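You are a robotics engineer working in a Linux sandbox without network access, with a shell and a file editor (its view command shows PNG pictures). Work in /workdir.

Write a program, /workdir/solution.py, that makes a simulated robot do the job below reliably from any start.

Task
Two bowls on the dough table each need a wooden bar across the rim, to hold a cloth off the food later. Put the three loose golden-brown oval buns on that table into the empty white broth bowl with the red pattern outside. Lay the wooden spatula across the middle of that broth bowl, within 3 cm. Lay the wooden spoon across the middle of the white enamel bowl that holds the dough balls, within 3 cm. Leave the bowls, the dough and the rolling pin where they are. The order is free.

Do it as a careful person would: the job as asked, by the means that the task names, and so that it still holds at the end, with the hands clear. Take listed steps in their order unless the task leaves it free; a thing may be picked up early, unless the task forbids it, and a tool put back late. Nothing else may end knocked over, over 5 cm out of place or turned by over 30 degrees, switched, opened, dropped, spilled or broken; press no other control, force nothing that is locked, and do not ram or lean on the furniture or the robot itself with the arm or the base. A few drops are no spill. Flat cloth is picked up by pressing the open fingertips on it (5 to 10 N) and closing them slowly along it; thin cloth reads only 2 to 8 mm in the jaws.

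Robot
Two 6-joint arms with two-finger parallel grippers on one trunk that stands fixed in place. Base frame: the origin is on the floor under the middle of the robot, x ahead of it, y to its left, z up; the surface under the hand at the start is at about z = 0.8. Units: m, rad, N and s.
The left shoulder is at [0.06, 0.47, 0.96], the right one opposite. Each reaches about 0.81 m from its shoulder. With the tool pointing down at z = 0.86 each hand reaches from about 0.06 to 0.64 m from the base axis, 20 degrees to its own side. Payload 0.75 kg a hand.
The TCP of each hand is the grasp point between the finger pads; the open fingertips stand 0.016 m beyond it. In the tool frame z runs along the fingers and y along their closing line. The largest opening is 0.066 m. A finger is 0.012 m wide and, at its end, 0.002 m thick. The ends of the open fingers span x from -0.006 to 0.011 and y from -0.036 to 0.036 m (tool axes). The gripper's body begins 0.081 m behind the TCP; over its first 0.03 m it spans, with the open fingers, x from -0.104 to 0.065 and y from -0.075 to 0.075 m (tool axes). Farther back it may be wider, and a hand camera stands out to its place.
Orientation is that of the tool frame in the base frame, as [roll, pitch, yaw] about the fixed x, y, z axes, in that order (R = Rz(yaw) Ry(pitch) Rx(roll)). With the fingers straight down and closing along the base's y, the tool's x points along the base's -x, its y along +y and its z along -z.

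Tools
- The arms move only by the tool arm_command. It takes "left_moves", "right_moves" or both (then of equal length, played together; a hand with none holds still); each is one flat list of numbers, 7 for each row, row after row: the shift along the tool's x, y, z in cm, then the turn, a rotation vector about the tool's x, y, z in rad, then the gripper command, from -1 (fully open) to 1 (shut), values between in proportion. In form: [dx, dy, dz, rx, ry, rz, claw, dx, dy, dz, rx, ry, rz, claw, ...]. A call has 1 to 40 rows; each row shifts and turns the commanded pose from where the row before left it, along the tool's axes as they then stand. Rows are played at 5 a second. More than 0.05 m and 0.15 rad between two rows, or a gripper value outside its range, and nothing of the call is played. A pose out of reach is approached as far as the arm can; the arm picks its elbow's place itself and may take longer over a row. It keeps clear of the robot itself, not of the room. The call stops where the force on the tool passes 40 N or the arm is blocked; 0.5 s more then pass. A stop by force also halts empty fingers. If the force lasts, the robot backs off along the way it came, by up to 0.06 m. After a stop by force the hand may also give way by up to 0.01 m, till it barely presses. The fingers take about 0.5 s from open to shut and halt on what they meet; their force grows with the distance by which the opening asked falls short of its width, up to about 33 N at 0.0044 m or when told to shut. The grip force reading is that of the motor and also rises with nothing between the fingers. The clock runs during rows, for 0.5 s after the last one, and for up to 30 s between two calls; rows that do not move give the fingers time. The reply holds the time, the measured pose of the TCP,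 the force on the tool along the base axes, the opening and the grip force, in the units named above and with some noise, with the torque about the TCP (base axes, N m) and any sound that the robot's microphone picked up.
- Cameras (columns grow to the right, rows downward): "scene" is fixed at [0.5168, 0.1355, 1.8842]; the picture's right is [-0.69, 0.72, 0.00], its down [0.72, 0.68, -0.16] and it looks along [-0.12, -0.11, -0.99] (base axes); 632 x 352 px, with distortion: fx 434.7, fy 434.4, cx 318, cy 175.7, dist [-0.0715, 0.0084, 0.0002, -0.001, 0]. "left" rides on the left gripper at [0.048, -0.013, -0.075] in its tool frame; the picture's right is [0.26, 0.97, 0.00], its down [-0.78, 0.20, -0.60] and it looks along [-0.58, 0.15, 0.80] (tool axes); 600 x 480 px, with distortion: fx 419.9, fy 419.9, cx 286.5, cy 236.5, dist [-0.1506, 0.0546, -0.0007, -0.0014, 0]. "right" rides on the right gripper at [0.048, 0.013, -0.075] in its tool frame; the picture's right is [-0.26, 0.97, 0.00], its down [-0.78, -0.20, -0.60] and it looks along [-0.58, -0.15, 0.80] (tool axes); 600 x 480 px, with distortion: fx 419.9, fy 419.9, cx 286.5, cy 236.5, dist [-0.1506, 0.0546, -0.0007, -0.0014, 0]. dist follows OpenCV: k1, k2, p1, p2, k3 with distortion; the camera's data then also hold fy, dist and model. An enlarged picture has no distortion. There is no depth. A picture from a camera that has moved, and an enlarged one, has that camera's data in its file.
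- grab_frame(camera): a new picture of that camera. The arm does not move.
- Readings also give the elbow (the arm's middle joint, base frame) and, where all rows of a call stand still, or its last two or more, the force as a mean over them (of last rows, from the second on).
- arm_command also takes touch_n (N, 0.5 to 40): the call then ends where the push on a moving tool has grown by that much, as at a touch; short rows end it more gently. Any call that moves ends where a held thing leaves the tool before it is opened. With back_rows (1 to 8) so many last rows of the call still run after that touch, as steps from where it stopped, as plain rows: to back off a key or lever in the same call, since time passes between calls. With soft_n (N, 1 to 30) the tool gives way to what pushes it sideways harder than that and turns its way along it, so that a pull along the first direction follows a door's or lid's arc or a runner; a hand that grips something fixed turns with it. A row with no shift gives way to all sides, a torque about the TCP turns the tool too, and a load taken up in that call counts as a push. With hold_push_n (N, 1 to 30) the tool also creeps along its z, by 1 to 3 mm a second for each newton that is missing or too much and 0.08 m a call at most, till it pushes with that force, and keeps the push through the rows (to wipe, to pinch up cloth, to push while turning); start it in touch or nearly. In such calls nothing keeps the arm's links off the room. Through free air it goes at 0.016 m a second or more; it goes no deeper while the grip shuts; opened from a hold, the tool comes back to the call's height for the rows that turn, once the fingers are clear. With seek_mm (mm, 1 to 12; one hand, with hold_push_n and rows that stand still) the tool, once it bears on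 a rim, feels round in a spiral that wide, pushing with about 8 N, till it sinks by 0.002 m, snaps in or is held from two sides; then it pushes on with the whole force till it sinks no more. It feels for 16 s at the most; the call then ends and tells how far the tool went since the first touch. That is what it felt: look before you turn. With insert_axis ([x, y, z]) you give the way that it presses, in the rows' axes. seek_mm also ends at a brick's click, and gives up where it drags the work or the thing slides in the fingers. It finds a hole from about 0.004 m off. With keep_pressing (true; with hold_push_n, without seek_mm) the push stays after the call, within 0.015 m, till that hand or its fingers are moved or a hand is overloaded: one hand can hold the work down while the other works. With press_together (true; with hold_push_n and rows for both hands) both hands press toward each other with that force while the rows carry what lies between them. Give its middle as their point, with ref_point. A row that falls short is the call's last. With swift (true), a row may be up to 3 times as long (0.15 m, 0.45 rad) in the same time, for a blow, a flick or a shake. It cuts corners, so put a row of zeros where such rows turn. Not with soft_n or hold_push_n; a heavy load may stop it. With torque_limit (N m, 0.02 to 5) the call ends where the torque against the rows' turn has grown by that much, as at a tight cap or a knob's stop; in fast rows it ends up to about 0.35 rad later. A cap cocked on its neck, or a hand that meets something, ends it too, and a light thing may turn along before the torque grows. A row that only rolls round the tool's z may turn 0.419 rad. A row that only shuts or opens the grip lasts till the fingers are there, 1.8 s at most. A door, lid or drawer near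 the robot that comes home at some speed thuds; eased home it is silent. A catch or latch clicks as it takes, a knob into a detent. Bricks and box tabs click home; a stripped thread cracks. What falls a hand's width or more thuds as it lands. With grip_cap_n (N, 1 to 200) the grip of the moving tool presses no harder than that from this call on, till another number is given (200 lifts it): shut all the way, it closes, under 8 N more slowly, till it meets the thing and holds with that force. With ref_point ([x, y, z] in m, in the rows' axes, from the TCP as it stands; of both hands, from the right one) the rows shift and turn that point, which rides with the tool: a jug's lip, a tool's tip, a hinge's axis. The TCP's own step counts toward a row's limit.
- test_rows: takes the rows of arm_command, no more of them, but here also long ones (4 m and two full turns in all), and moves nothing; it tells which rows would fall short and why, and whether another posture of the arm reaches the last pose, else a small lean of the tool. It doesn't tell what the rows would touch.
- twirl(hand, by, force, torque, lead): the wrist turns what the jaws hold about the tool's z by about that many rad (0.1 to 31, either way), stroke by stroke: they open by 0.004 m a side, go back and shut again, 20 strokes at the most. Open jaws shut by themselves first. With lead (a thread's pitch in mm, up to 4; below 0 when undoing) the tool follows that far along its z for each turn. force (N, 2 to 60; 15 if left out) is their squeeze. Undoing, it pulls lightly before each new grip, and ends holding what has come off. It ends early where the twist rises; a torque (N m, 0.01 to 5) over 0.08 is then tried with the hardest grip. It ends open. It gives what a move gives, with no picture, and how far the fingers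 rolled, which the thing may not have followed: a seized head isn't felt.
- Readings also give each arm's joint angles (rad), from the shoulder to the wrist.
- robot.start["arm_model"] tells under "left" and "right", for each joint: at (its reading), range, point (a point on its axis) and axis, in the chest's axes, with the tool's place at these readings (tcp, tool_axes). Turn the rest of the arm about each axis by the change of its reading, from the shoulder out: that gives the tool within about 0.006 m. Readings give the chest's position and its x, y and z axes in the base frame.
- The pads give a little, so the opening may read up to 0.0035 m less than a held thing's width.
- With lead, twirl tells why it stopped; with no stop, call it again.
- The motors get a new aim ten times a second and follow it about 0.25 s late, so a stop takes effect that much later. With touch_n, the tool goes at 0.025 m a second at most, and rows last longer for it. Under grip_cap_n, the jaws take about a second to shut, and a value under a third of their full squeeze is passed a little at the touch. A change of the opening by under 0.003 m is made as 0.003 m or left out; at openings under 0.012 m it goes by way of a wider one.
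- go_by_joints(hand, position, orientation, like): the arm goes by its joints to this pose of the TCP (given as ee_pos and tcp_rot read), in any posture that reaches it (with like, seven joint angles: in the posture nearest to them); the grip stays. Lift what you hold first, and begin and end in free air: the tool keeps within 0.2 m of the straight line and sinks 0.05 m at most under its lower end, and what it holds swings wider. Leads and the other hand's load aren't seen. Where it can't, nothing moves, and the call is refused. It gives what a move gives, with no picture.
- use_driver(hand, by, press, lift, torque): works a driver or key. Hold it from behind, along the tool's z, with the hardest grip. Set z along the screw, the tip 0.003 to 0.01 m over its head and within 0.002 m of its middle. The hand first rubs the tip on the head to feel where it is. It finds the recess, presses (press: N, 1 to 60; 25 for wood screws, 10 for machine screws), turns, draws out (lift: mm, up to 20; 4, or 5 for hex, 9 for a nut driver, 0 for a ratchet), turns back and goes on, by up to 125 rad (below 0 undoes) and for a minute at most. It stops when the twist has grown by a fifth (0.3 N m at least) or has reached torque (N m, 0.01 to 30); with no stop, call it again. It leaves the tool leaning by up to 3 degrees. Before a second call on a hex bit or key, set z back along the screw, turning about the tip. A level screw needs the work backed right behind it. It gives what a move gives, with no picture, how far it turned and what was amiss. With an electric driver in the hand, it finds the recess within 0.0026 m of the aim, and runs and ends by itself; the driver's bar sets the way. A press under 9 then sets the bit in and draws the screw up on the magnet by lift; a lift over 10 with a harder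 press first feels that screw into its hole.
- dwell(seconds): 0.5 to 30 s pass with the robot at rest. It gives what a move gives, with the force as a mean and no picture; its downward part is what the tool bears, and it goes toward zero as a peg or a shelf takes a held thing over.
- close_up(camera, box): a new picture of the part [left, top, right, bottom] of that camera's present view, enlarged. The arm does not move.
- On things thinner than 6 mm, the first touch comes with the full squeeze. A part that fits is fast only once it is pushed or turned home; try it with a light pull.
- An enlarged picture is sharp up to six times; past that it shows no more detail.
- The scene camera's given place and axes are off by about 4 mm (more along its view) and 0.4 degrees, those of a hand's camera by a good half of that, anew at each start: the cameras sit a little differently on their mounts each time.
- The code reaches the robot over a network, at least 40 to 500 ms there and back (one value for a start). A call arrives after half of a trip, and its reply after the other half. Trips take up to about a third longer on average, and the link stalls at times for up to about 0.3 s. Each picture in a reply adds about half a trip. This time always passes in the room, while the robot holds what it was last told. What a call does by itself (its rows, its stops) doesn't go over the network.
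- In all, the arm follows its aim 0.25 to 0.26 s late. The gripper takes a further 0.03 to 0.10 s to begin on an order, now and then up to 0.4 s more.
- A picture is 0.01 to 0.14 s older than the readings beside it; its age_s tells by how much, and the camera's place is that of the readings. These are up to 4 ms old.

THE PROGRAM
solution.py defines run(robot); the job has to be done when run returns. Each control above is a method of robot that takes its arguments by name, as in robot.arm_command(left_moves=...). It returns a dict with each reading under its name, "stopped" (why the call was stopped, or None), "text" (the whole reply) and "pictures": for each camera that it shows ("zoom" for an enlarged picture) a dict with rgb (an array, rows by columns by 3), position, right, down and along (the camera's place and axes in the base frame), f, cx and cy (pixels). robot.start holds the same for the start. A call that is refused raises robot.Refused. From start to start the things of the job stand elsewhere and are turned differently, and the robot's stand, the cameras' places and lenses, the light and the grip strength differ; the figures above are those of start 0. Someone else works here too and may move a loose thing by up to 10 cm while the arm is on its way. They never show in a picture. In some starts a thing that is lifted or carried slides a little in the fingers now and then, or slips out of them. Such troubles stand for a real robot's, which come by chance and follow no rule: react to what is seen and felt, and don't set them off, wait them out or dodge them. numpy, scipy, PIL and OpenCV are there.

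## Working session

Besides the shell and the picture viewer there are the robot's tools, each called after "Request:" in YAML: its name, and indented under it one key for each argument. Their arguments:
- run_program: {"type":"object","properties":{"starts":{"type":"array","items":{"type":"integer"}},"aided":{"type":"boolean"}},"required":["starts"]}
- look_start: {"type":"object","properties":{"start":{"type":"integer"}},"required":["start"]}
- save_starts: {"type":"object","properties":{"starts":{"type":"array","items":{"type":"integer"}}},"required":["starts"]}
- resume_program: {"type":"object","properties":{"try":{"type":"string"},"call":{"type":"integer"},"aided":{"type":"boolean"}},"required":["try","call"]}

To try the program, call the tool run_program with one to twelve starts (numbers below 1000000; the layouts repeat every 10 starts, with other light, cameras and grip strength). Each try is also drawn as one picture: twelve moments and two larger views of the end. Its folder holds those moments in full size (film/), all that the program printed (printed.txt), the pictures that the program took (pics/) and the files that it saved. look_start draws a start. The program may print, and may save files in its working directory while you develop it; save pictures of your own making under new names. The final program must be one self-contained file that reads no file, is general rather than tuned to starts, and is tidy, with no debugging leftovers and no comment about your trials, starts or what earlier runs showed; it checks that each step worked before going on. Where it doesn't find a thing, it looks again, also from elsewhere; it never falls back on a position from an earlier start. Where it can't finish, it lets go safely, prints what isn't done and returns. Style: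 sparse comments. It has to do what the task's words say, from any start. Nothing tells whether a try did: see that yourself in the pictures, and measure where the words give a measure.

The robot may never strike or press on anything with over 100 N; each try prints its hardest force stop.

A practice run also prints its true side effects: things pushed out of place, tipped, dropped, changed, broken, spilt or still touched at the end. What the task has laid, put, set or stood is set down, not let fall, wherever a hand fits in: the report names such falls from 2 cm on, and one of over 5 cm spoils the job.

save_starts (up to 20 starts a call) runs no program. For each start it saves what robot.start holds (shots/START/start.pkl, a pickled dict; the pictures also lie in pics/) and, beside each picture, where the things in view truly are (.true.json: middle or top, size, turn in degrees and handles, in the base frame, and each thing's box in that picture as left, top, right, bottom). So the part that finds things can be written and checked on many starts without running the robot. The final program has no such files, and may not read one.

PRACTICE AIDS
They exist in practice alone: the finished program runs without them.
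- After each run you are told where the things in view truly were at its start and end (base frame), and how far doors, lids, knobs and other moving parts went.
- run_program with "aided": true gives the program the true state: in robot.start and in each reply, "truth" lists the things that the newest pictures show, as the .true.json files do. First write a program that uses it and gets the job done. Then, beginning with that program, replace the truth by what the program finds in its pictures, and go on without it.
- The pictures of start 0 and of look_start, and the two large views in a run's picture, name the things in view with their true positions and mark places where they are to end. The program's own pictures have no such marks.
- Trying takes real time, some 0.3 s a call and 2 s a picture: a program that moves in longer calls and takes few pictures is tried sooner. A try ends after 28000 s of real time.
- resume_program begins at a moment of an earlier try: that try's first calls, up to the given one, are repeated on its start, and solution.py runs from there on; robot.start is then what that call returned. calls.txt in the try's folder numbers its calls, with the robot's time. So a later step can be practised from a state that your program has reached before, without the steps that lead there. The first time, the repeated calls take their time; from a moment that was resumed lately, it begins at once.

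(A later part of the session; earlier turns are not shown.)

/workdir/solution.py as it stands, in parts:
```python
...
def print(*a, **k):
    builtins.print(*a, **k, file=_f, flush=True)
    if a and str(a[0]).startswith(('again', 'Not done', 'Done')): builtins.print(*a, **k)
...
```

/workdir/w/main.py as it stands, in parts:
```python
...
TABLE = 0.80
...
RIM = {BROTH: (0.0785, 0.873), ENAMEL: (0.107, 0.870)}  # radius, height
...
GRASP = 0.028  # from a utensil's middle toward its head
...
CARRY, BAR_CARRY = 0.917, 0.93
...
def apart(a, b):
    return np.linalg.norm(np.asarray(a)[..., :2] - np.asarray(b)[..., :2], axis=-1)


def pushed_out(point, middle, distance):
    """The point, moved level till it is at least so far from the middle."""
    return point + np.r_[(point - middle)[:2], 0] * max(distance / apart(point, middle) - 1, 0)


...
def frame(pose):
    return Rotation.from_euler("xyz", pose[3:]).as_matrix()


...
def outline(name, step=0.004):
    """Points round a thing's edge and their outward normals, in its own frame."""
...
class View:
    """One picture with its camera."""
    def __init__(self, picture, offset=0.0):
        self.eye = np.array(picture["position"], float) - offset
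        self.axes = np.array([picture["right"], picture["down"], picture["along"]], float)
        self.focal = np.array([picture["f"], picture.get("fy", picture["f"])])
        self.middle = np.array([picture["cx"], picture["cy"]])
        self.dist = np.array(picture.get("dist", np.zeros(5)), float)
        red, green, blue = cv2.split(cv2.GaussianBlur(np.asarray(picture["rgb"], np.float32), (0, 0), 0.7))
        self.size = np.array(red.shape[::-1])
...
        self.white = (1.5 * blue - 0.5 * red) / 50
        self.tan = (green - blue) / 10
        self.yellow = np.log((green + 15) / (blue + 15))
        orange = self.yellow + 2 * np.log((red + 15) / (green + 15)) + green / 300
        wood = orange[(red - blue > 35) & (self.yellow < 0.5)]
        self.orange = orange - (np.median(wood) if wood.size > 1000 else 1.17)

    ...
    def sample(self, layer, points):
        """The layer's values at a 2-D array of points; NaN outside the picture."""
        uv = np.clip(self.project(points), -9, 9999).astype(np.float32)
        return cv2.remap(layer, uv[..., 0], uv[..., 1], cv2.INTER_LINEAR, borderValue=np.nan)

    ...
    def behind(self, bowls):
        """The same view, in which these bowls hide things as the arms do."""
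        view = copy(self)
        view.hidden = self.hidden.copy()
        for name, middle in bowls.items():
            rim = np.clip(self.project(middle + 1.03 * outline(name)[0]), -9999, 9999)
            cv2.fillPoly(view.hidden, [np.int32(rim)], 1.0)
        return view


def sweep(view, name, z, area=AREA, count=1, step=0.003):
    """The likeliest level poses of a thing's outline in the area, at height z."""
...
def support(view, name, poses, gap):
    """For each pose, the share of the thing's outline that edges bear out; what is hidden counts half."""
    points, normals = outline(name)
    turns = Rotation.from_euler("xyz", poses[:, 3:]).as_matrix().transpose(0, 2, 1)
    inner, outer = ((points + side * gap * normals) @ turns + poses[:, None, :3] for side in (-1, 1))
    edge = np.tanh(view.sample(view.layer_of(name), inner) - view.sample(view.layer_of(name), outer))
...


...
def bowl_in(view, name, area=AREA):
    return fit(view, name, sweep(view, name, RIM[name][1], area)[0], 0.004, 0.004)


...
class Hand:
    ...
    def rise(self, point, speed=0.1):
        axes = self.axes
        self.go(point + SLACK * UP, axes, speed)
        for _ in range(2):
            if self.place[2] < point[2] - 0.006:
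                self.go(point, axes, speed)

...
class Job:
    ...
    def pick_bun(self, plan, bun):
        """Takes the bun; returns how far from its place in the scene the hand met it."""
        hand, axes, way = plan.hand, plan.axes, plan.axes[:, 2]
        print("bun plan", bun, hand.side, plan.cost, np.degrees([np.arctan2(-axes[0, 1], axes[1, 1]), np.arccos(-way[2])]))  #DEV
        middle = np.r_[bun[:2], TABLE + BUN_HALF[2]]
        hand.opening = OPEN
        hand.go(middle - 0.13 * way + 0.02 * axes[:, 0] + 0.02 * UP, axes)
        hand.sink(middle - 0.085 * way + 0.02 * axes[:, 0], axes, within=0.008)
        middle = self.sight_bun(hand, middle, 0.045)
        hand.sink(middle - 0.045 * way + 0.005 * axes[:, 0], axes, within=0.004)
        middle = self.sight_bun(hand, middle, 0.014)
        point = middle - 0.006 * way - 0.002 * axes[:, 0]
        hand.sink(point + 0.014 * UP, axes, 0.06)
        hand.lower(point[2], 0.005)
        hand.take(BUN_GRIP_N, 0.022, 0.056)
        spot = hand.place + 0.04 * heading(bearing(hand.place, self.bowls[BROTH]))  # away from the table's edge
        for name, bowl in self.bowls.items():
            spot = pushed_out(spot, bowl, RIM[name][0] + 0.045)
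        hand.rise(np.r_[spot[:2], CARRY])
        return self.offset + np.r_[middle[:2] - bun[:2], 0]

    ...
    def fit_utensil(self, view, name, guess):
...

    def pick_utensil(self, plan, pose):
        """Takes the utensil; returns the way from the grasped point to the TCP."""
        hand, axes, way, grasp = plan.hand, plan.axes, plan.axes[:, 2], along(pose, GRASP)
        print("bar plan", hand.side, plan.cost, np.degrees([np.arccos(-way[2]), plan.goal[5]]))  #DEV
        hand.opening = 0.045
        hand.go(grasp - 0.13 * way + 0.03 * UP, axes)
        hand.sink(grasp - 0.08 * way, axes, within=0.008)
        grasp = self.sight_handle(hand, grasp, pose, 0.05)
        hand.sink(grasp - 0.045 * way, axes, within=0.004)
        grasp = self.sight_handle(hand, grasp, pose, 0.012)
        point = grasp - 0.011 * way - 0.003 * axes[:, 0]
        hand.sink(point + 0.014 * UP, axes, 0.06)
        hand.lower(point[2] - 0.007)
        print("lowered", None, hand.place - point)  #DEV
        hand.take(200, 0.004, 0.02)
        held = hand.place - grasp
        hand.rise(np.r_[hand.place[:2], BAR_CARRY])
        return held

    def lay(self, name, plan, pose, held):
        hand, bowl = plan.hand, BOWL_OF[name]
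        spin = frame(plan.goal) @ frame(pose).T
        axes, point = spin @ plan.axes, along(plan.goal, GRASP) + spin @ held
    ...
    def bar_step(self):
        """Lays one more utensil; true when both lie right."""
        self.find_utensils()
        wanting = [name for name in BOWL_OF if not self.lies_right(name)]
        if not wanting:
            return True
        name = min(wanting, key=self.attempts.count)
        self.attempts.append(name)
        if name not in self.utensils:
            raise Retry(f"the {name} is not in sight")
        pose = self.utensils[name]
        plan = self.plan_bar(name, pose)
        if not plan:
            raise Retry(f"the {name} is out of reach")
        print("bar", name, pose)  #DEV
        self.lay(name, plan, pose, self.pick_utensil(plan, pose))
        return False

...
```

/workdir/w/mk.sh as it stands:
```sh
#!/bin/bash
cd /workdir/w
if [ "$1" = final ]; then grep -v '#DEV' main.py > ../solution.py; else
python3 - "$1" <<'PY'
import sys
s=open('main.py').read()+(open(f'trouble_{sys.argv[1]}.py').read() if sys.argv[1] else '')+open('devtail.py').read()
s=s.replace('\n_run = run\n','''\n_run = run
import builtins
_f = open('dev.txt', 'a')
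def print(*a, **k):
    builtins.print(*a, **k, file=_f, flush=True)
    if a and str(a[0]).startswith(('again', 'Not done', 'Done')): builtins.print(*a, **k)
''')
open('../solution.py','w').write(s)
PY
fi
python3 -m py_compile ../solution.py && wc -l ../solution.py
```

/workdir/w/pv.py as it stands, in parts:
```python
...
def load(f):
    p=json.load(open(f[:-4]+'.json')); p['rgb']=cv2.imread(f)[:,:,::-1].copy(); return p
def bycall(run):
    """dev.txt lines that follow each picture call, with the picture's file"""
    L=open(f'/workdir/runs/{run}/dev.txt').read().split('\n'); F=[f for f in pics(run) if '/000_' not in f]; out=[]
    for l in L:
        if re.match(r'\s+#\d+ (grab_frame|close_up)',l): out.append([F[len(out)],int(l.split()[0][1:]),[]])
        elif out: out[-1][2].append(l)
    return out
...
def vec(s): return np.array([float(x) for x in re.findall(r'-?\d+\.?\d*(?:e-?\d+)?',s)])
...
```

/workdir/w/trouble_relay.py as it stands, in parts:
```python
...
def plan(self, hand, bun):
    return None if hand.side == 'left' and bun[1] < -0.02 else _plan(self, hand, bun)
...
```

```bash
cd /workdir/w && python3 - <<'E'
s=open('main.py').read()
def sub(a,b):
    global s
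    assert s.count(a)==1,(s.count(a),a)
    s=s.replace(a,b)
sub("self.hidden = np.float32((red < 120) & (red - blue < 30))","self.credit = 0.5 * np.float32((red < 120) & (red - blue < 30))  # for edges that an arm may hide")
sub('''        """The same view, in which these bowls hide things as the arms do."""
        view = copy(self)
        view.hidden = self.hidden.copy()
''','''        """The same view, with credit for the edges that these bowls hide."""
        view = copy(self)
        view.credit = self.credit.copy()
''')
sub("cv2.fillPoly(view.hidden, [np.int32(rim)], 1.0)","cv2.fillPoly(view.credit, [np.int32(rim)], 0.7)")
sub("that edges bear out; what is hidden counts half.","that edges bear out.")
sub('''    return np.where(view.sample(view.hidden, inner) > 0.5, 0.5, np.nan_to_num(edge)).mean(1)
''','''    credit = view.sample(view.credit, inner)
    return np.where(credit > 0.25, np.maximum(credit, 0.5), np.nan_to_num(edge)).mean(1)
''')
sub('''    # Buns

''','''    def way_clear(self, points, gap):
        """The level shift that takes these points so far outside the bowls' rims."""
        shift = np.zeros(3)
        for name, bowl in self.bowls.items():
            near = min(points + shift, key=lambda point: apart(point, bowl))
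            shift += pushed_out(near, bowl, RIM[name][0] + gap) - near
        return shift

    # Buns

''')
sub('''        for name, bowl in self.bowls.items():
            spot = pushed_out(spot, bowl, RIM[name][0] + 0.045)
        hand.rise(np.r_[spot[:2], CARRY])
''','''        spot += self.way_clear([spot], 0.045)
        hand.rise(np.r_[spot[:2], CARRY])
''')
sub("def pick_utensil(self, plan, pose):","def pick_utensil(self, name, plan, pose):")
sub("self.pick_utensil(plan, pose)","self.pick_utensil(name, plan, pose)")
sub('''        held = hand.place - grasp
''','''        held = hand.place - grasp
        aside = self.way_clear(grasp + (outline(name)[0] - [GRASP, 0, 0]) @ frame(pose).T, 0.022)
        print("aside", aside)  #DEV
        if pose[2] < TABLE + 0.01 and aside.any():  # a rim may overhang it
            hand.taken_at = hand.place + aside, axes
            hand.rise(hand.place + aside, 0.05)
''')
s=s.replace("np.arccos(-way[2]), plan.goal[5]","np.arccos(min(1, -way[2])), plan.goal[5]")
open('main.py','w').write(s)
E
./mk.sh; sed -n 168,176p ../runs/014_start316/calls.txt; python3 - <<'E'
import sys; sys.path.insert(0,'/workdir/w')
from pv import *
from itertools import chain
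B=bycall('020_start428'); F={n:f for f,n,_ in B}
sc=M.View(load(F[183])); j=M.Job.__new__(M.Job); j.bowls={n:M.bowl_in(sc,n)[0][:3] for n in M.RIM}
for k in (189,190,191,193,196):
    v=M.View(load(F[k]))
    print(k,[(tuple(g[:2].round(2)),[round(float(j.fit_utensil(v,n,g)[1]),2) for n in M.BOWL_OF]) for g in chain(*zip(*[M.sweep(v,n,.806,count=4) for n in M.BOWL_OF]))])
E
```

```text
909 ../solution.py
168 179.2 s close_up
169 179.4 s close_up
170 182.4 s arm_command
171 184.2 s arm_command
172 184.2 s grab_frame
173 185.4 s arm_command
174 185.5 s grab_frame
175 187.3 s arm_command
176 190.0 s arm_command
189 [((0.59, -0.01), [0.76, 0.98]), ((0.58, -0.01), [0.76, 0.98]), ((0.65, 0.02), [0.68, 0.68]), ((0.65, 0.02), [0.66, 0.7]), ((0.71, 0.05), [0.62, 0.69]), ((0.72, 0.05), [0.6, 0.68]), ((0.53, -0.04), [0.63, 0.73]), ((0.51, -0.05), [0.54, 0.59])]
190 [((0.59, -0.01), [0.75, 0.98]), ((0.58, -0.01), [0.75, 0.98]), ((0.67, 0.26), [0.5, 0.51]), ((0.65, 0.02), [0.66, 0.7]), ((0.67, 0.34), [0.5, 0.49]), ((0.67, 0.34), [0.5, 0.49]), ((0.66, 0.03), [0.66, 0.68]), ((0.67, 0.26), [0.5, 0.51])]
191 [((0.67, 0.34), [0.51, 0.5]), ((0.67, 0.34), [0.51, 0.5]), ((0.67, 0.27), [0.45, 0.46]), ((0.67, 0.26), [0.45, 0.46]), ((0.49, 0.27), [0.79, 0.68]), ((0.68, 0.47), [0.35, 0.39]), ((0.68, 0.46), [0.35, 0.39]), ((0.67, 0.19), [0.38, 0.39])]
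193 [((0.8, -0.03), [0.36, 0.42]), ((0.8, -0.03), [0.36, 0.41]), ((0.35, 0.18), [0.48, 0.47]), ((0.57, 0.51), [0.57, 0.57]), ((0.35, 0.24), [0.46, 0.47]), ((0.35, 0.24), [0.46, 0.47]), ((0.53, 0.46), [0.58, 0.61]), ((0.52, 0.45), [0.58, 0.61])]
196 [((0.6, 0.3), [0.63, 0.65]), ((0.52, 0.3), [0.77, 0.76]), ((0.53, 0.3), [0.76, 0.76]), ((0.6, 0.3), [0.63, 0.65]), ((0.35, 0.53), [0.42, 0.5]), ((0.34, 0.34), [0.46, 0.5]), ((0.34, 0.38), [0.46, 0.5]), ((0.35, 0.53), [0.39, 0.5])]
```

Request:
resume_program:
  try: "020_start428"
  call: 182
  aided: true

```text
start 428: the program crashed; ended at 257 s after 0 calls; force stops 0; side effects: none; picture: runs/021_start428/film.png
truly, at the start (base frame, m): baursak middle [0.35, 0.146, 0.814], turned 5.0 degrees; broth bowl middle [0.55, 0.21, 0.836], turned 90.0 degrees; baursak middle [0.43, -0.014, 0.814], turned -85.0 degrees; baursak middle [0.427, 0.255, 0.814], turned 84.0 degrees; wooden spoon middle [0.48, -0.307, 0.808], turned -180.0 degrees; enamel bowl middle [0.58, -0.01, 0.835], turned 90.0 degrees; wooden spatula middle [0.444, 0.331, 0.806], turned -180.0 degrees; chilled dough ball middle [0.537, -0.035, 0.821], turned 90.0 degrees; chilled dough ball middle [0.58, 0.025, 0.82], turned 90.0 degrees; chilled dough ball middle [0.623, -0.035, 0.822], turned 90.0 degrees; rolling pin middle [0.675, 0.29, 0.824], turned -90.0 degrees
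truly, at the end (base frame, m): baursak middle [0.529, 0.22, 0.824], turned -21.0 degrees; broth bowl middle [0.55, 0.21, 0.836], turned 90.0 degrees; baursak middle [0.53, 0.189, 0.835], turned -77.0 degrees; baursak middle [0.571, 0.208, 0.822], turned 81.0 degrees; wooden spoon middle [0.581, -0.011, 0.878], turned -155.0 degrees; enamel bowl middle [0.58, -0.01, 0.835], turned 90.0 degrees; wooden spatula middle [0.487, 0.274, 0.806], turned -175.0 degrees
truly, parts that move: rusk mill crank turns from 0 (shut) to 360 (open) degrees: 0 at the start, 0 to 0 on the way, 0 at the end; wafer iron switch turns from -12 (shut) to 12 (open) degrees: -12 at the start, -12 to -12 on the way, -12 at the end; dough roller crank turns from 0 (shut) to 360 (open) degrees: -0 at the start, -0 to -0 on the way, -0 at the end
Traceback (most recent call last):
  File "solution.py", line 909, in run
    _run(_Log(robot))
    ~~~~^^^^^^^^^^^^^
  File "solution.py", line 874, in run
    Job(robot).work()
    ~~~^^^^^^^
  File "solution.py", line 486, in __init__
    self.scene = View(robot.start["pictures"]["scene"])
                      ~~~~~~~~~~~~~~~~~~~~~~~^^^^^^^^^
KeyError: 'scene'
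```

```bash
cd /workdir/w && python3 - <<'E'
s=open('main.py').read()
a='self.scene = View(robot.start["pictures"]["scene"])'
assert a in s
s=s.replace(a,'self.scene = None')
open('main.py','w').write(s)
E
./mk.sh
```

```text
909 ../solution.py
```

Request:
resume_program:
  try: "020_start428"
  call: 182
  aided: true

```text
start 428: the program ran to its end; ended at 343 s after 62 calls; force stops 0; side effects: none; picture: runs/022_start428/film.png
truly, at the start (base frame, m): baursak middle [0.35, 0.146, 0.814], turned 5.0 degrees; broth bowl middle [0.55, 0.21, 0.836], turned 90.0 degrees; baursak middle [0.43, -0.014, 0.814], turned -85.0 degrees; baursak middle [0.427, 0.255, 0.814], turned 84.0 degrees; wooden spoon middle [0.48, -0.307, 0.808], turned -180.0 degrees; enamel bowl middle [0.58, -0.01, 0.835], turned 90.0 degrees; wooden spatula middle [0.444, 0.331, 0.806], turned -180.0 degrees; chilled dough ball middle [0.537, -0.035, 0.821], turned 90.0 degrees; chilled dough ball middle [0.58, 0.025, 0.82], turned 90.0 degrees; chilled dough ball middle [0.623, -0.035, 0.822], turned 90.0 degrees; rolling pin middle [0.675, 0.29, 0.824], turned -90.0 degrees
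truly, at the end (base frame, m): baursak middle [0.532, 0.22, 0.824], turned -22.0 degrees; broth bowl middle [0.552, 0.21, 0.836], turned 89.0 degrees; baursak middle [0.532, 0.189, 0.835], turned -77.0 degrees; baursak middle [0.573, 0.207, 0.822], turned 80.0 degrees; wooden spoon middle [0.581, -0.011, 0.878], turned -155.0 degrees; enamel bowl middle [0.58, -0.01, 0.835], turned 90.0 degrees; wooden spatula middle [0.559, 0.206, 0.877], turned -174.0 degrees
truly, parts that move: rusk mill crank turns from 0 (shut) to 360 (open) degrees: 0 at the start, 0 to 0 on the way, 0 at the end
Done.
```

Request:
resume_program:
  try: "014_start316"
  call: 176
  aided: true

```text
start 316: the program ran to its end; ended at 243 s after 56 calls; force stops 0; side effects: none; picture: runs/023_start316/film.png
truly, at the start (base frame, m): baursak middle [0.323, 0.166, 0.814], turned -169.0 degrees; broth bowl middle [0.5, 0.11, 0.836], turned 90.0 degrees; baursak middle [0.311, -0.054, 0.814], turned 3.0 degrees; baursak middle [0.347, 0.04, 0.814], turned -88.0 degrees; wooden spoon middle [0.412, -0.298, 0.808], turned 180.0 degrees; enamel bowl middle [0.53, -0.11, 0.835], turned 90.0 degrees; wooden spatula middle [0.42, 0.316, 0.806], turned -180.0 degrees; chilled dough ball middle [0.487, -0.135, 0.821], turned 90.0 degrees; chilled dough ball middle [0.53, -0.075, 0.82], turned 90.0 degrees; chilled dough ball middle [0.573, -0.135, 0.822], turned 90.0 degrees; rolling pin middle [0.625, 0.19, 0.824], turned -90.0 degrees; lump of dough middle [0.646, -0.293, 0.821]
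truly, at the end (base frame, m): baursak middle [0.514, 0.1, 0.822], turned 161.0 degrees; broth bowl middle [0.5, 0.11, 0.836], turned 90.0 degrees; baursak middle [0.475, 0.097, 0.831], turned -32.0 degrees; baursak middle [0.484, 0.132, 0.826], turned -56.0 degrees; wooden spoon middle [0.535, -0.11, 0.878], turned -173.0 degrees; enamel bowl middle [0.53, -0.11, 0.835], turned 90.0 degrees; wooden spatula middle [0.507, 0.105, 0.877], turned 174.0 degrees
truly, parts that move: rusk mill crank turns from 0 (shut) to 360 (open) degrees: 0 at the start, 0 to 0 on the way, 0 at the end; wafer iron switch turns from -12 (shut) to 12 (open) degrees: -12 at the start, -12 to -12 on the way, -12 at the end; dough roller crank turns from 0 (shut) to 360 (open) degrees: -0 at the start, -0 to -0 on the way, -0 at the end
Done.
```

Request:
resume_program:
  try: "014_start315"
  call: 181
  aided: true

```text
start 315: the program ran to its end; ended at 326 s after 54 calls; force stops 0; side effects: none; picture: runs/024_start315/film.png
truly, at the start (base frame, m): baursak middle [0.328, 0.182, 0.814], turned -44.0 degrees; broth bowl middle [0.499, 0.172, 0.836], turned -175.0 degrees; baursak middle [0.325, -0.095, 0.814], turned -96.0 degrees; baursak middle [0.351, 0.102, 0.814], turned -27.0 degrees; wooden spoon middle [0.438, -0.248, 0.808], turned -180.0 degrees; enamel bowl middle [0.53, -0.06, 0.835], turned 90.0 degrees; wooden spatula middle [0.44, 0.332, 0.806], turned -180.0 degrees; chilled dough ball middle [0.487, -0.085, 0.821], turned 90.0 degrees; chilled dough ball middle [0.53, -0.025, 0.82], turned 90.0 degrees; chilled dough ball middle [0.573, -0.085, 0.822], turned 90.0 degrees; rolling pin middle [0.625, 0.24, 0.824], turned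 -90.0 degrees
truly, at the end (base frame, m): baursak middle [0.517, 0.169, 0.823], turned -23.0 degrees; broth bowl middle [0.499, 0.172, 0.836], turned -175.0 degrees; baursak middle [0.485, 0.15, 0.832], turned -121.0 degrees; baursak middle [0.475, 0.185, 0.826], turned -36.0 degrees; wooden spoon middle [0.535, -0.057, 0.878], turned -174.0 degrees; enamel bowl middle [0.53, -0.06, 0.835], turned 90.0 degrees; wooden spatula middle [0.506, 0.169, 0.877], turned -166.0 degrees
truly, parts that move: rusk mill crank turns from 0 (shut) to 360 (open) degrees: 0 at the start, 0 to 0 on the way, 0 at the end; wafer iron switch turns from -12 (shut) to 12 (open) degrees: -12 at the start, -12 to -12 on the way, -12 at the end; dough roller crank turns from 0 (shut) to 360 (open) degrees: -0 at the start, -0 to -0 on the way, -0 at the end
Done.
```

```bash
cd /workdir/w && for r in 022_start428 023_start316 024_start315; do echo == $r; grep -E -B7 -A4 "^aside" ../runs/$r/dev.txt | cut -c1-150; grep -E "^bar |^held|TRUTH broth" ../runs/$r/dev.txt | cut -c1-200; done; python3 sm.py 020 | cut -c1-200 | grep -v "^ plan.*c[123]\.[0-9]*$"
```

```text
== 022_start428
  #30 t=302.3 l n=1 d=4 [0.4621 0.2609 0.8253] F [-5.0, 3.0, 5.2] w 0.0449 0.1  
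  #31 t=303.4 l n=1 d=4 [0.4633 0.2601 0.8216] F [-4.3, 0.3, 5.5] w 0.0449 0.0  
  #32 t=304.4 l n=1 d=4 [0.4629 0.2609 0.8204] F [-7.6, 3.2, 11.8] w 0.0452 0.2  
  #33 t=305.3 l n=1 d=3 [0.4629 0.2608 0.8203] F [-7.4, 2.9, 7.4] w 0.0452 0.2  
  #34 t=306.2 l n=1 d=3 [0.4626 0.2608 0.8203] F [-5.6, 3.2, 3.0] w 0.0449 0.1  
lowered None [ 0.0017 -0.0013  0.0031]
  #35 t=308.3 l n=5 d=0 [0.4634 0.2617 0.8206] F [0.3, -0.7, 4.0] w 0.0095 33.5 {'grip_cap_n': 200} 
aside [-0.0029  0.0436  0.    ]
  #36 t=310.5 l n=7 d=48 [0.458  0.3044 0.8289] F [11.9, -7.7, -7.6] w 0.0099 33.1  
  #37 t=312.8 l n=8 d=121 [0.4546 0.3074 0.9467] F [-0.4, 0.2, -9.8] w 0.0099 33.2  
  #38 t=315.1 l n=8 d=129 [0.5332 0.2058 0.947 ] F [-14.0, 10.8, -2.5] w 0.0099 32.5  
  #39 t=316.3 l n=2 d=25 [0.5342 0.2046 0.926 ] F [2.7, -1.3, 5.2] w 0.0099 32.7  
      TRUTH broth bowl [0.55, 0.21, 0.836] 90.0 tilt 0 [0.8, 0.873]
bar spatula [0.4902 0.2733 0.806  0.     0.     3.2311]
bar plan left 0.43699897966524914 [  25. -175.]
      TRUTH broth bowl [0.552, 0.21, 0.836] 89.0 tilt 0 [0.8, 0.873]
held spatula expected [ 0.5598  0.2077  0.9066 -3.0543] near [ 0.5589  0.2137 -3.0299] 0.7395745 far [ 0.5589  0.2137 -3.0299] 0.7395745
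== 023_start316
  #24 t=209.0 r n=1 d=4 [ 0.3949 -0.2219  0.8189] F [-4.2, -3.3, 6.4] w 0.045 0.0  
  #25 t=209.8 r n=1 d=4 [ 0.3952 -0.2217  0.8187] F [-6.7, -3.7, 14.9] w 0.0445 0.0  
  #26 t=210.5 r n=1 d=3 [ 0.3952 -0.2216  0.8188] F [-5.2, -3.1, 10.7] w 0.0445 0.0  
  #27 t=211.2 r n=1 d=3 [ 0.3951 -0.2218  0.8189] F [-8.0, -5.1, 4.4] w 0.0447 0.1  
  #28 t=212.0 r n=1 d=3 [ 0.395  -0.2219  0.819 ] F [-5.9, -3.1, -1.1] w 0.045 0.5  
lowered None [0.0023 0.0009 0.0016]
  #29 t=213.7 r n=5 d=0 [ 0.3953 -0.2222  0.819 ] F [-0.4, 0.3, 1.2] w 0.0097 33.3 {'grip_cap_n': 200} 
aside [ 0.0023 -0.0383  0.    ]
  #30 t=215.5 r n=6 d=43 [ 0.3978 -0.26    0.8325] F [10.4, 8.4, -7.7] w 0.0097 33.2  
  #31 t=217.6 r n=8 d=118 [ 0.3945 -0.2629  0.9449] F [-0.4, 1.5, -9.2] w 0.0097 33.2  
  #32 t=220.2 r n=10 d=184 [ 0.5104 -0.12    0.9467] F [-18.2, -16.1, -5.4] w 0.0097 32.5  
  #33 t=221.1 r n=2 d=30 [ 0.5107 -0.1165  0.9222] F [3.8, 3.2, 6.0] w 0.0097 32.8  
      TRUTH broth bowl [0.5, 0.11, 0.836] 90.0 tilt 0 [0.8, 0.873]
bar spoon [ 0.4202 -0.2326  0.806   0.      0.      3.2038]
bar plan right 0.22567942861253973 [  12.5 -175. ]
held spoon expected [ 0.5322 -0.1169  0.8969 -3.0543] near [ 0.5297 -0.1269 -3.0143] 0.65185744 far [ 0.5297 -0.1269 -3.0143] 0.65185744
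== 024_start315
  #27 t=289.9 l n=1 d=4 [0.4155 0.2607 0.8192] F [-3.3, -1.3, 9.5] w 0.0469 0.7  
  #28 t=291.4 l n=1 d=4 [0.416  0.2614 0.8191] F [-10.6, 4.1, 21.9] w 0.0452 3.8  
  #29 t=292.4 l n=1 d=3 [0.4158 0.2616 0.819 ] F [-7.4, 4.4, 14.6] w 0.0445 2.4  
  #30 t=293.4 l n=1 d=3 [0.4154 0.2618 0.8191] F [-4.2, 3.2, 8.4] w 0.0442 1.2  
  #31 t=294.3 l n=1 d=3 [0.4152 0.2619 0.8191] F [1.8, 1.1, 1.2] w 0.0439 0.0  
lowered None [ 0.0037 -0.0015  0.0021]
  #32 t=296.3 l n=5 d=0 [0.4146 0.2637 0.819 ] F [0.0, 1.8, 3.9] w 0.0095 33.0 {'grip_cap_n': 200} 
aside [0. 0. 0.]
  #33 t=298.9 l n=9 d=131 [0.4117 0.2654 0.9354] F [1.8, -0.9, -10.1] w 0.0099 32.8  
  #34 t=301.2 l n=8 d=130 [0.4879 0.1606 0.9463] F [-11.2, 12.7, -2.9] w 0.0099 33.1  
  #35 t=302.4 l n=2 d=26 [0.4879 0.1576 0.9264] F [2.4, -1.1, 5.5] w 0.0099 33.1  
  #36 t=303.4 l n=1 d=7 [0.4862 0.1592 0.9198] F [1.6, -1.2, 5.4] w 0.0099 32.5  
      TRUTH broth bowl [0.499, 0.172, 0.836] -175.0 tilt 0 [0.8, 0.873]
bar spatula [0.4464 0.252  0.806  0.     0.     3.362 ]
bar plan left 0.5360220783215898 [  30. -165.]
held spatula expected [ 0.513   0.1668  0.9068 -2.8798] near [ 0.5184  0.1545 -2.8998] 0.68188447 far [ 0.5184  0.1545 -2.8998] 0.68188447
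== 020_start420
 f.96/.71 f.64/.97 c0.00
 f.96/.70 f.63/.97 plan 0.0 0 -180 s7/0.68 s1/0.70 low N -0 take#149l z0.817 w10 held[-1 -4 0.74|-1 -4 0.74|true -0 -3 t10] low T -1
 f.62/.97 f.90/.67 plan 0.5 22 -165 s14/0.64 s0/0.69 low N +0 take#188r z0.818 w10 !!#189 [ 0.414 -0.306  0.929] n row 8 (right hand): the held thing left the tool >> it slipped out of the fingers #18
 f.90/.67 f.61/.97 plan 0.5 22 -165 s14/0.64 s1/0.71 low N +1 take#211r z0.818 w10 held[-3 -11 0.75|-3 -11 0.75|true -4 -10 t8] low T +0
 f.70/.99 f.89/.68
== 020_start421
 f.95/.74 f.70/.95 c0.00
 f.95/.74 f.70/.95 plan 0.0 0 -180 s1/0.67 s2/0.70 low N -0 take#150l z0.817 w10 !!#151 [0.404 0.416 0.928] in row 8 (left hand): the held thing left the tool >> it slipped out of the fingers #151
 f.95/.73 f.70/.95 plan 0.7 32 -160 s1/0.61 s2/0.62 low N +3 take#171r z0.820 w10 held[-1 -1 0.81|-1 -1 0.81|true -0 -2 t7] low T -2
 f.72/.99 f.95/.73 plan 0.0 0 -180 s0/0.66 s1/0.70 low N -0 take#211l z0.817 w10 held[+0 -2 0.66|+0 -2 0.66|true +2 -1 t3] low T -3
 f.71/.99 f.79/.63
== 020_start422
 f.96/.74 f.66/.97 c0.00
 f.96/.73 f.66/.97 plan 0.0 2 -180 s4/0.62 s1/0.66 low N -1 take#147l z0.816 w10 held[+0 -2 0.43|+0 -2 0.43|true -0 -1 t9] low T -3
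 f.66/.97 f.84/.60 plan 0.5 22 -165 s3/0.67 s2/0.73 low N +2 take#187r z0.819 w10 held[-2 -5 0.74|-2 -5 0.74|true -6 -5 t2] low T +9
 f.74/.98 f.84/.61
== 020_start423
 f.98/.77 f.70/.99 c0.00
 f.98/.76 f.68/.99 plan 0.0 0 -180 s11/0.67 s27/0.14 >> the handle is not where it was #139
 f.98/.72 f.69/.99 plan 0.9 40 -150 s22/0.48 s6/0.49 low N +7 take#157r z0.823 w10 held[-13 -15 0.82|-19 -15 0.84|true -20 -20 t7] low T -5
 f.80/.99 f.98/.72 plan 0.0 0 175 s13/0.69 s4/0.70 low N +0 take#192l z0.817 w10 held[-3 +3 0.34|-3 +3 0.34|true -1 +4 t9] low T -1
 f.74/.99 f.37/.38 f.80/.55
== 020_start424
 f.96/.73 f.61/.98 c0.00
 f.96/.73 f.60/.98 plan 0.4 18 170 s2/0.63 s2/0.67 low N +1 take#147l z0.819 w10 held[-4 +3 0.62|-4 +3 0.62|true -3 +5 t7] low T +5
 f.61/.98 f.85/.67 plan 0.4 22 -170 s3/0.58 s2/0.61 low N +1 take#179r z0.819 w10 held[-0 -4 0.78|-0 -4 0.78|true -0 -2 t5] low T -1
 f.68/.99 f.85/.67
== 020_start425
 f.97/.76 f.65/.98 c0.00
 f.97/.76 f.67/.98 plan 0.0 0 -180 s6/0.64 s27/0.10 >> the handle is not where it was #135
 f.95/.73 f.66/.98 plan 0.5 25 -170 s19/0.64 s1/0.69 low N -0 take#157r z0.817 w10 held[-2 -17 0.77|-2 -17 0.77|true -5 -19 t2] low T +2
 f.70/.98 f.95/.73 plan 0.0 0 170 s9/0.68 s1/0.72 low N -1 take#189l z0.816 w10 held[-5 -15 0.52|-5 -15 0.52|true -0 -5 t9] low T -3
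 f.72/.98 f.87/.65
== 020_start426
 f.97/.71 f.72/.99 c0.00
 f.97/.71 f.71/.99 plan 0.2 8 175 s2/0.59 s1/0.63 low N +0 take#146l z0.818 w10 held[+1 -2 0.81|+1 -2 0.81|true +3 -1 t2] low T -4
 f.71/.99 f.86/.60 plan 0.3 15 -180 s11/0.61 s2/0.63 low N +2 take#186r z0.820 w10 held[-0 +3 0.49|-0 +3 0.49|true +2 +3 t4] low T -1
 f.71/1.00 f.46/.45 f.86/.60
== 020_start427
 f.98/.70 f.67/.97 c0.00
 f.98/.70 f.66/.97 plan 0.1 5 -180 s2/0.62 s1/0.66 low N -1 take#144l z0.816 w10 held[+1 -2 0.72|+1 -2 0.72|true +3 -2 t2] low T -3
 f.67/.97 f.85/.60 plan 0.8 40 -155 s4/0.57 s1/0.61 low N +2 take#184r z0.819 w10 held[-0 -11 0.72|-0 -11 0.72|true +1 -12 t5] low T +2
 f.67/1.00 f.86/.60
== 020_start428
 f.96/.76 f.68/.99 c0.00
 f.96/.76 f.68/.99 plan 0.1 5 -180 s3/0.66 s30/0.14 >> the handle is not where it was #135
 f.68/.99 f.51/.52 f.52/.50 f.52/.50 f.52/.53 f.49/.51 f.50/.49 f.50/.49 f.49/.51 f.32/.29 f.34/.34 f.51/.50 f.51/.50 f.45/.46 f.45/.46 f.71/.60 f.35/.39 f.35/.39 f.39/.39 f.48/.48 f.58/.57 f.58/.62 f
 f.69/.99 f.52/.50 f.51/.52 f.52/.50 f.51/.53 f.50/.51 f.50/.49 f.50/.49 f.50/.51 f.51/.50 f.51/.50 f.45/.46 f.45/.46 f.71/.59 f.35/.39 f.35/.39 f.38/.39 f.35/.43 f.35/.41 f.48/.46 f.57/.56 f.57/.61 f
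 f.69/.99 f.95/.76 plan 0.4 20 -175 s3/0.62 s1/0.65 low N +2 take#246l z0.820 w10 held[+1 -1 0.74|+1 -1 0.74|true +3 -2 t8] low T -3
 f.72/.99 f.83/.61
== 020_start429
 f.94/.73 f.66/.96 c0.00
 f.94/.73 f.65/.96 plan 0.2 12 175 s30/0.50 s29/0.14 >> the handle is not where it was #148
 f.96/.75 f.65/.96 plan 0.7 35 -160 s10/0.83 s2/0.83 low N +2 take#168r z0.819 w10 held[+6 +4 0.74|+6 +4 0.74|true +6 +2 t3] low T +12
 f.72/.98 f.96/.75 plan 0.3 15 -175 s2/0.63 s2/0.68 low N +2 take#200l z0.819 w10 held[+1 -2 0.64|+1 -2 0.64|true +1 -1 t10] low T -3
 f.73/.98 f.89/.71
```

```bash
cd /workdir/w && cp main.py main_v15.py && cat > chk.py <<'E'
import sys,re,glob,numpy as np
from pv import vec
for d in sorted(glob.glob(f'/workdir/runs/{sys.argv[1]}_*')):
    T={};first={};ag=[];Fmax=0;ev=[]
    for l in open(d+'/dev.txt'):
        m=re.match(r'\s+TRUTH (wooden \w+|\w+ bowl) \[(.*?)\]',l)
        if m: T[m[1]]=vec(m[2]); first.setdefault(m[1],vec(m[2]))
        if l.startswith('again'): ag.append(l[7:40].strip())
        if l.startswith('aside') and np.abs(vec(l)).max()>0: ev.append(l.strip())
        m=re.search(r'F \[(.*?)\]',l)
        if m: Fmax=max(Fmax,vec(m[1])[2])
    D=lambda a,b:round(1000*np.linalg.norm((a-b)[:2]))
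    print(d[-12:],'bowls',D(T['broth bowl'],first['broth bowl']),D(T['enamel bowl'],first['enamel bowl']),'bars',D(T['wooden spatula'],T['broth bowl']),D(T['wooden spoon'],T['enamel bowl']),'Fz',Fmax,ag,ev)
E
python3 chk.py 020
```

```text
020_start420 bowls 1 0 bars 5 4 Fz 23.8 ['it slipped out of the fingers'] []
020_start421 bowls 0 0 bars 6 3 Fz 22.2 ['it slipped out of the fingers'] []
020_start422 bowls 0 0 bars 7 6 Fz 22.6 [] []
020_start423 bowls 4 0 bars 6 14 Fz 20.5 ['the handle is not where it was'] []
020_start424 bowls 8 0 bars 4 5 Fz 14.4 [] []
020_start425 bowls 0 0 bars 11 7 Fz 19.6 ['the handle is not where it was'] []
020_start426 bowls 0 0 bars 6 3 Fz 15.5 [] []
020_start427 bowls 1 0 bars 5 1 Fz 19.8 [] []
020_start428 bowls 50 3 bars 7 1 Fz 14.6 ['the handle is not where it was', 'the broth bowl has been moved'] []
020_start429 bowls 0 0 bars 7 6 Fz 13.0 ['the handle is not where it was'] []
```

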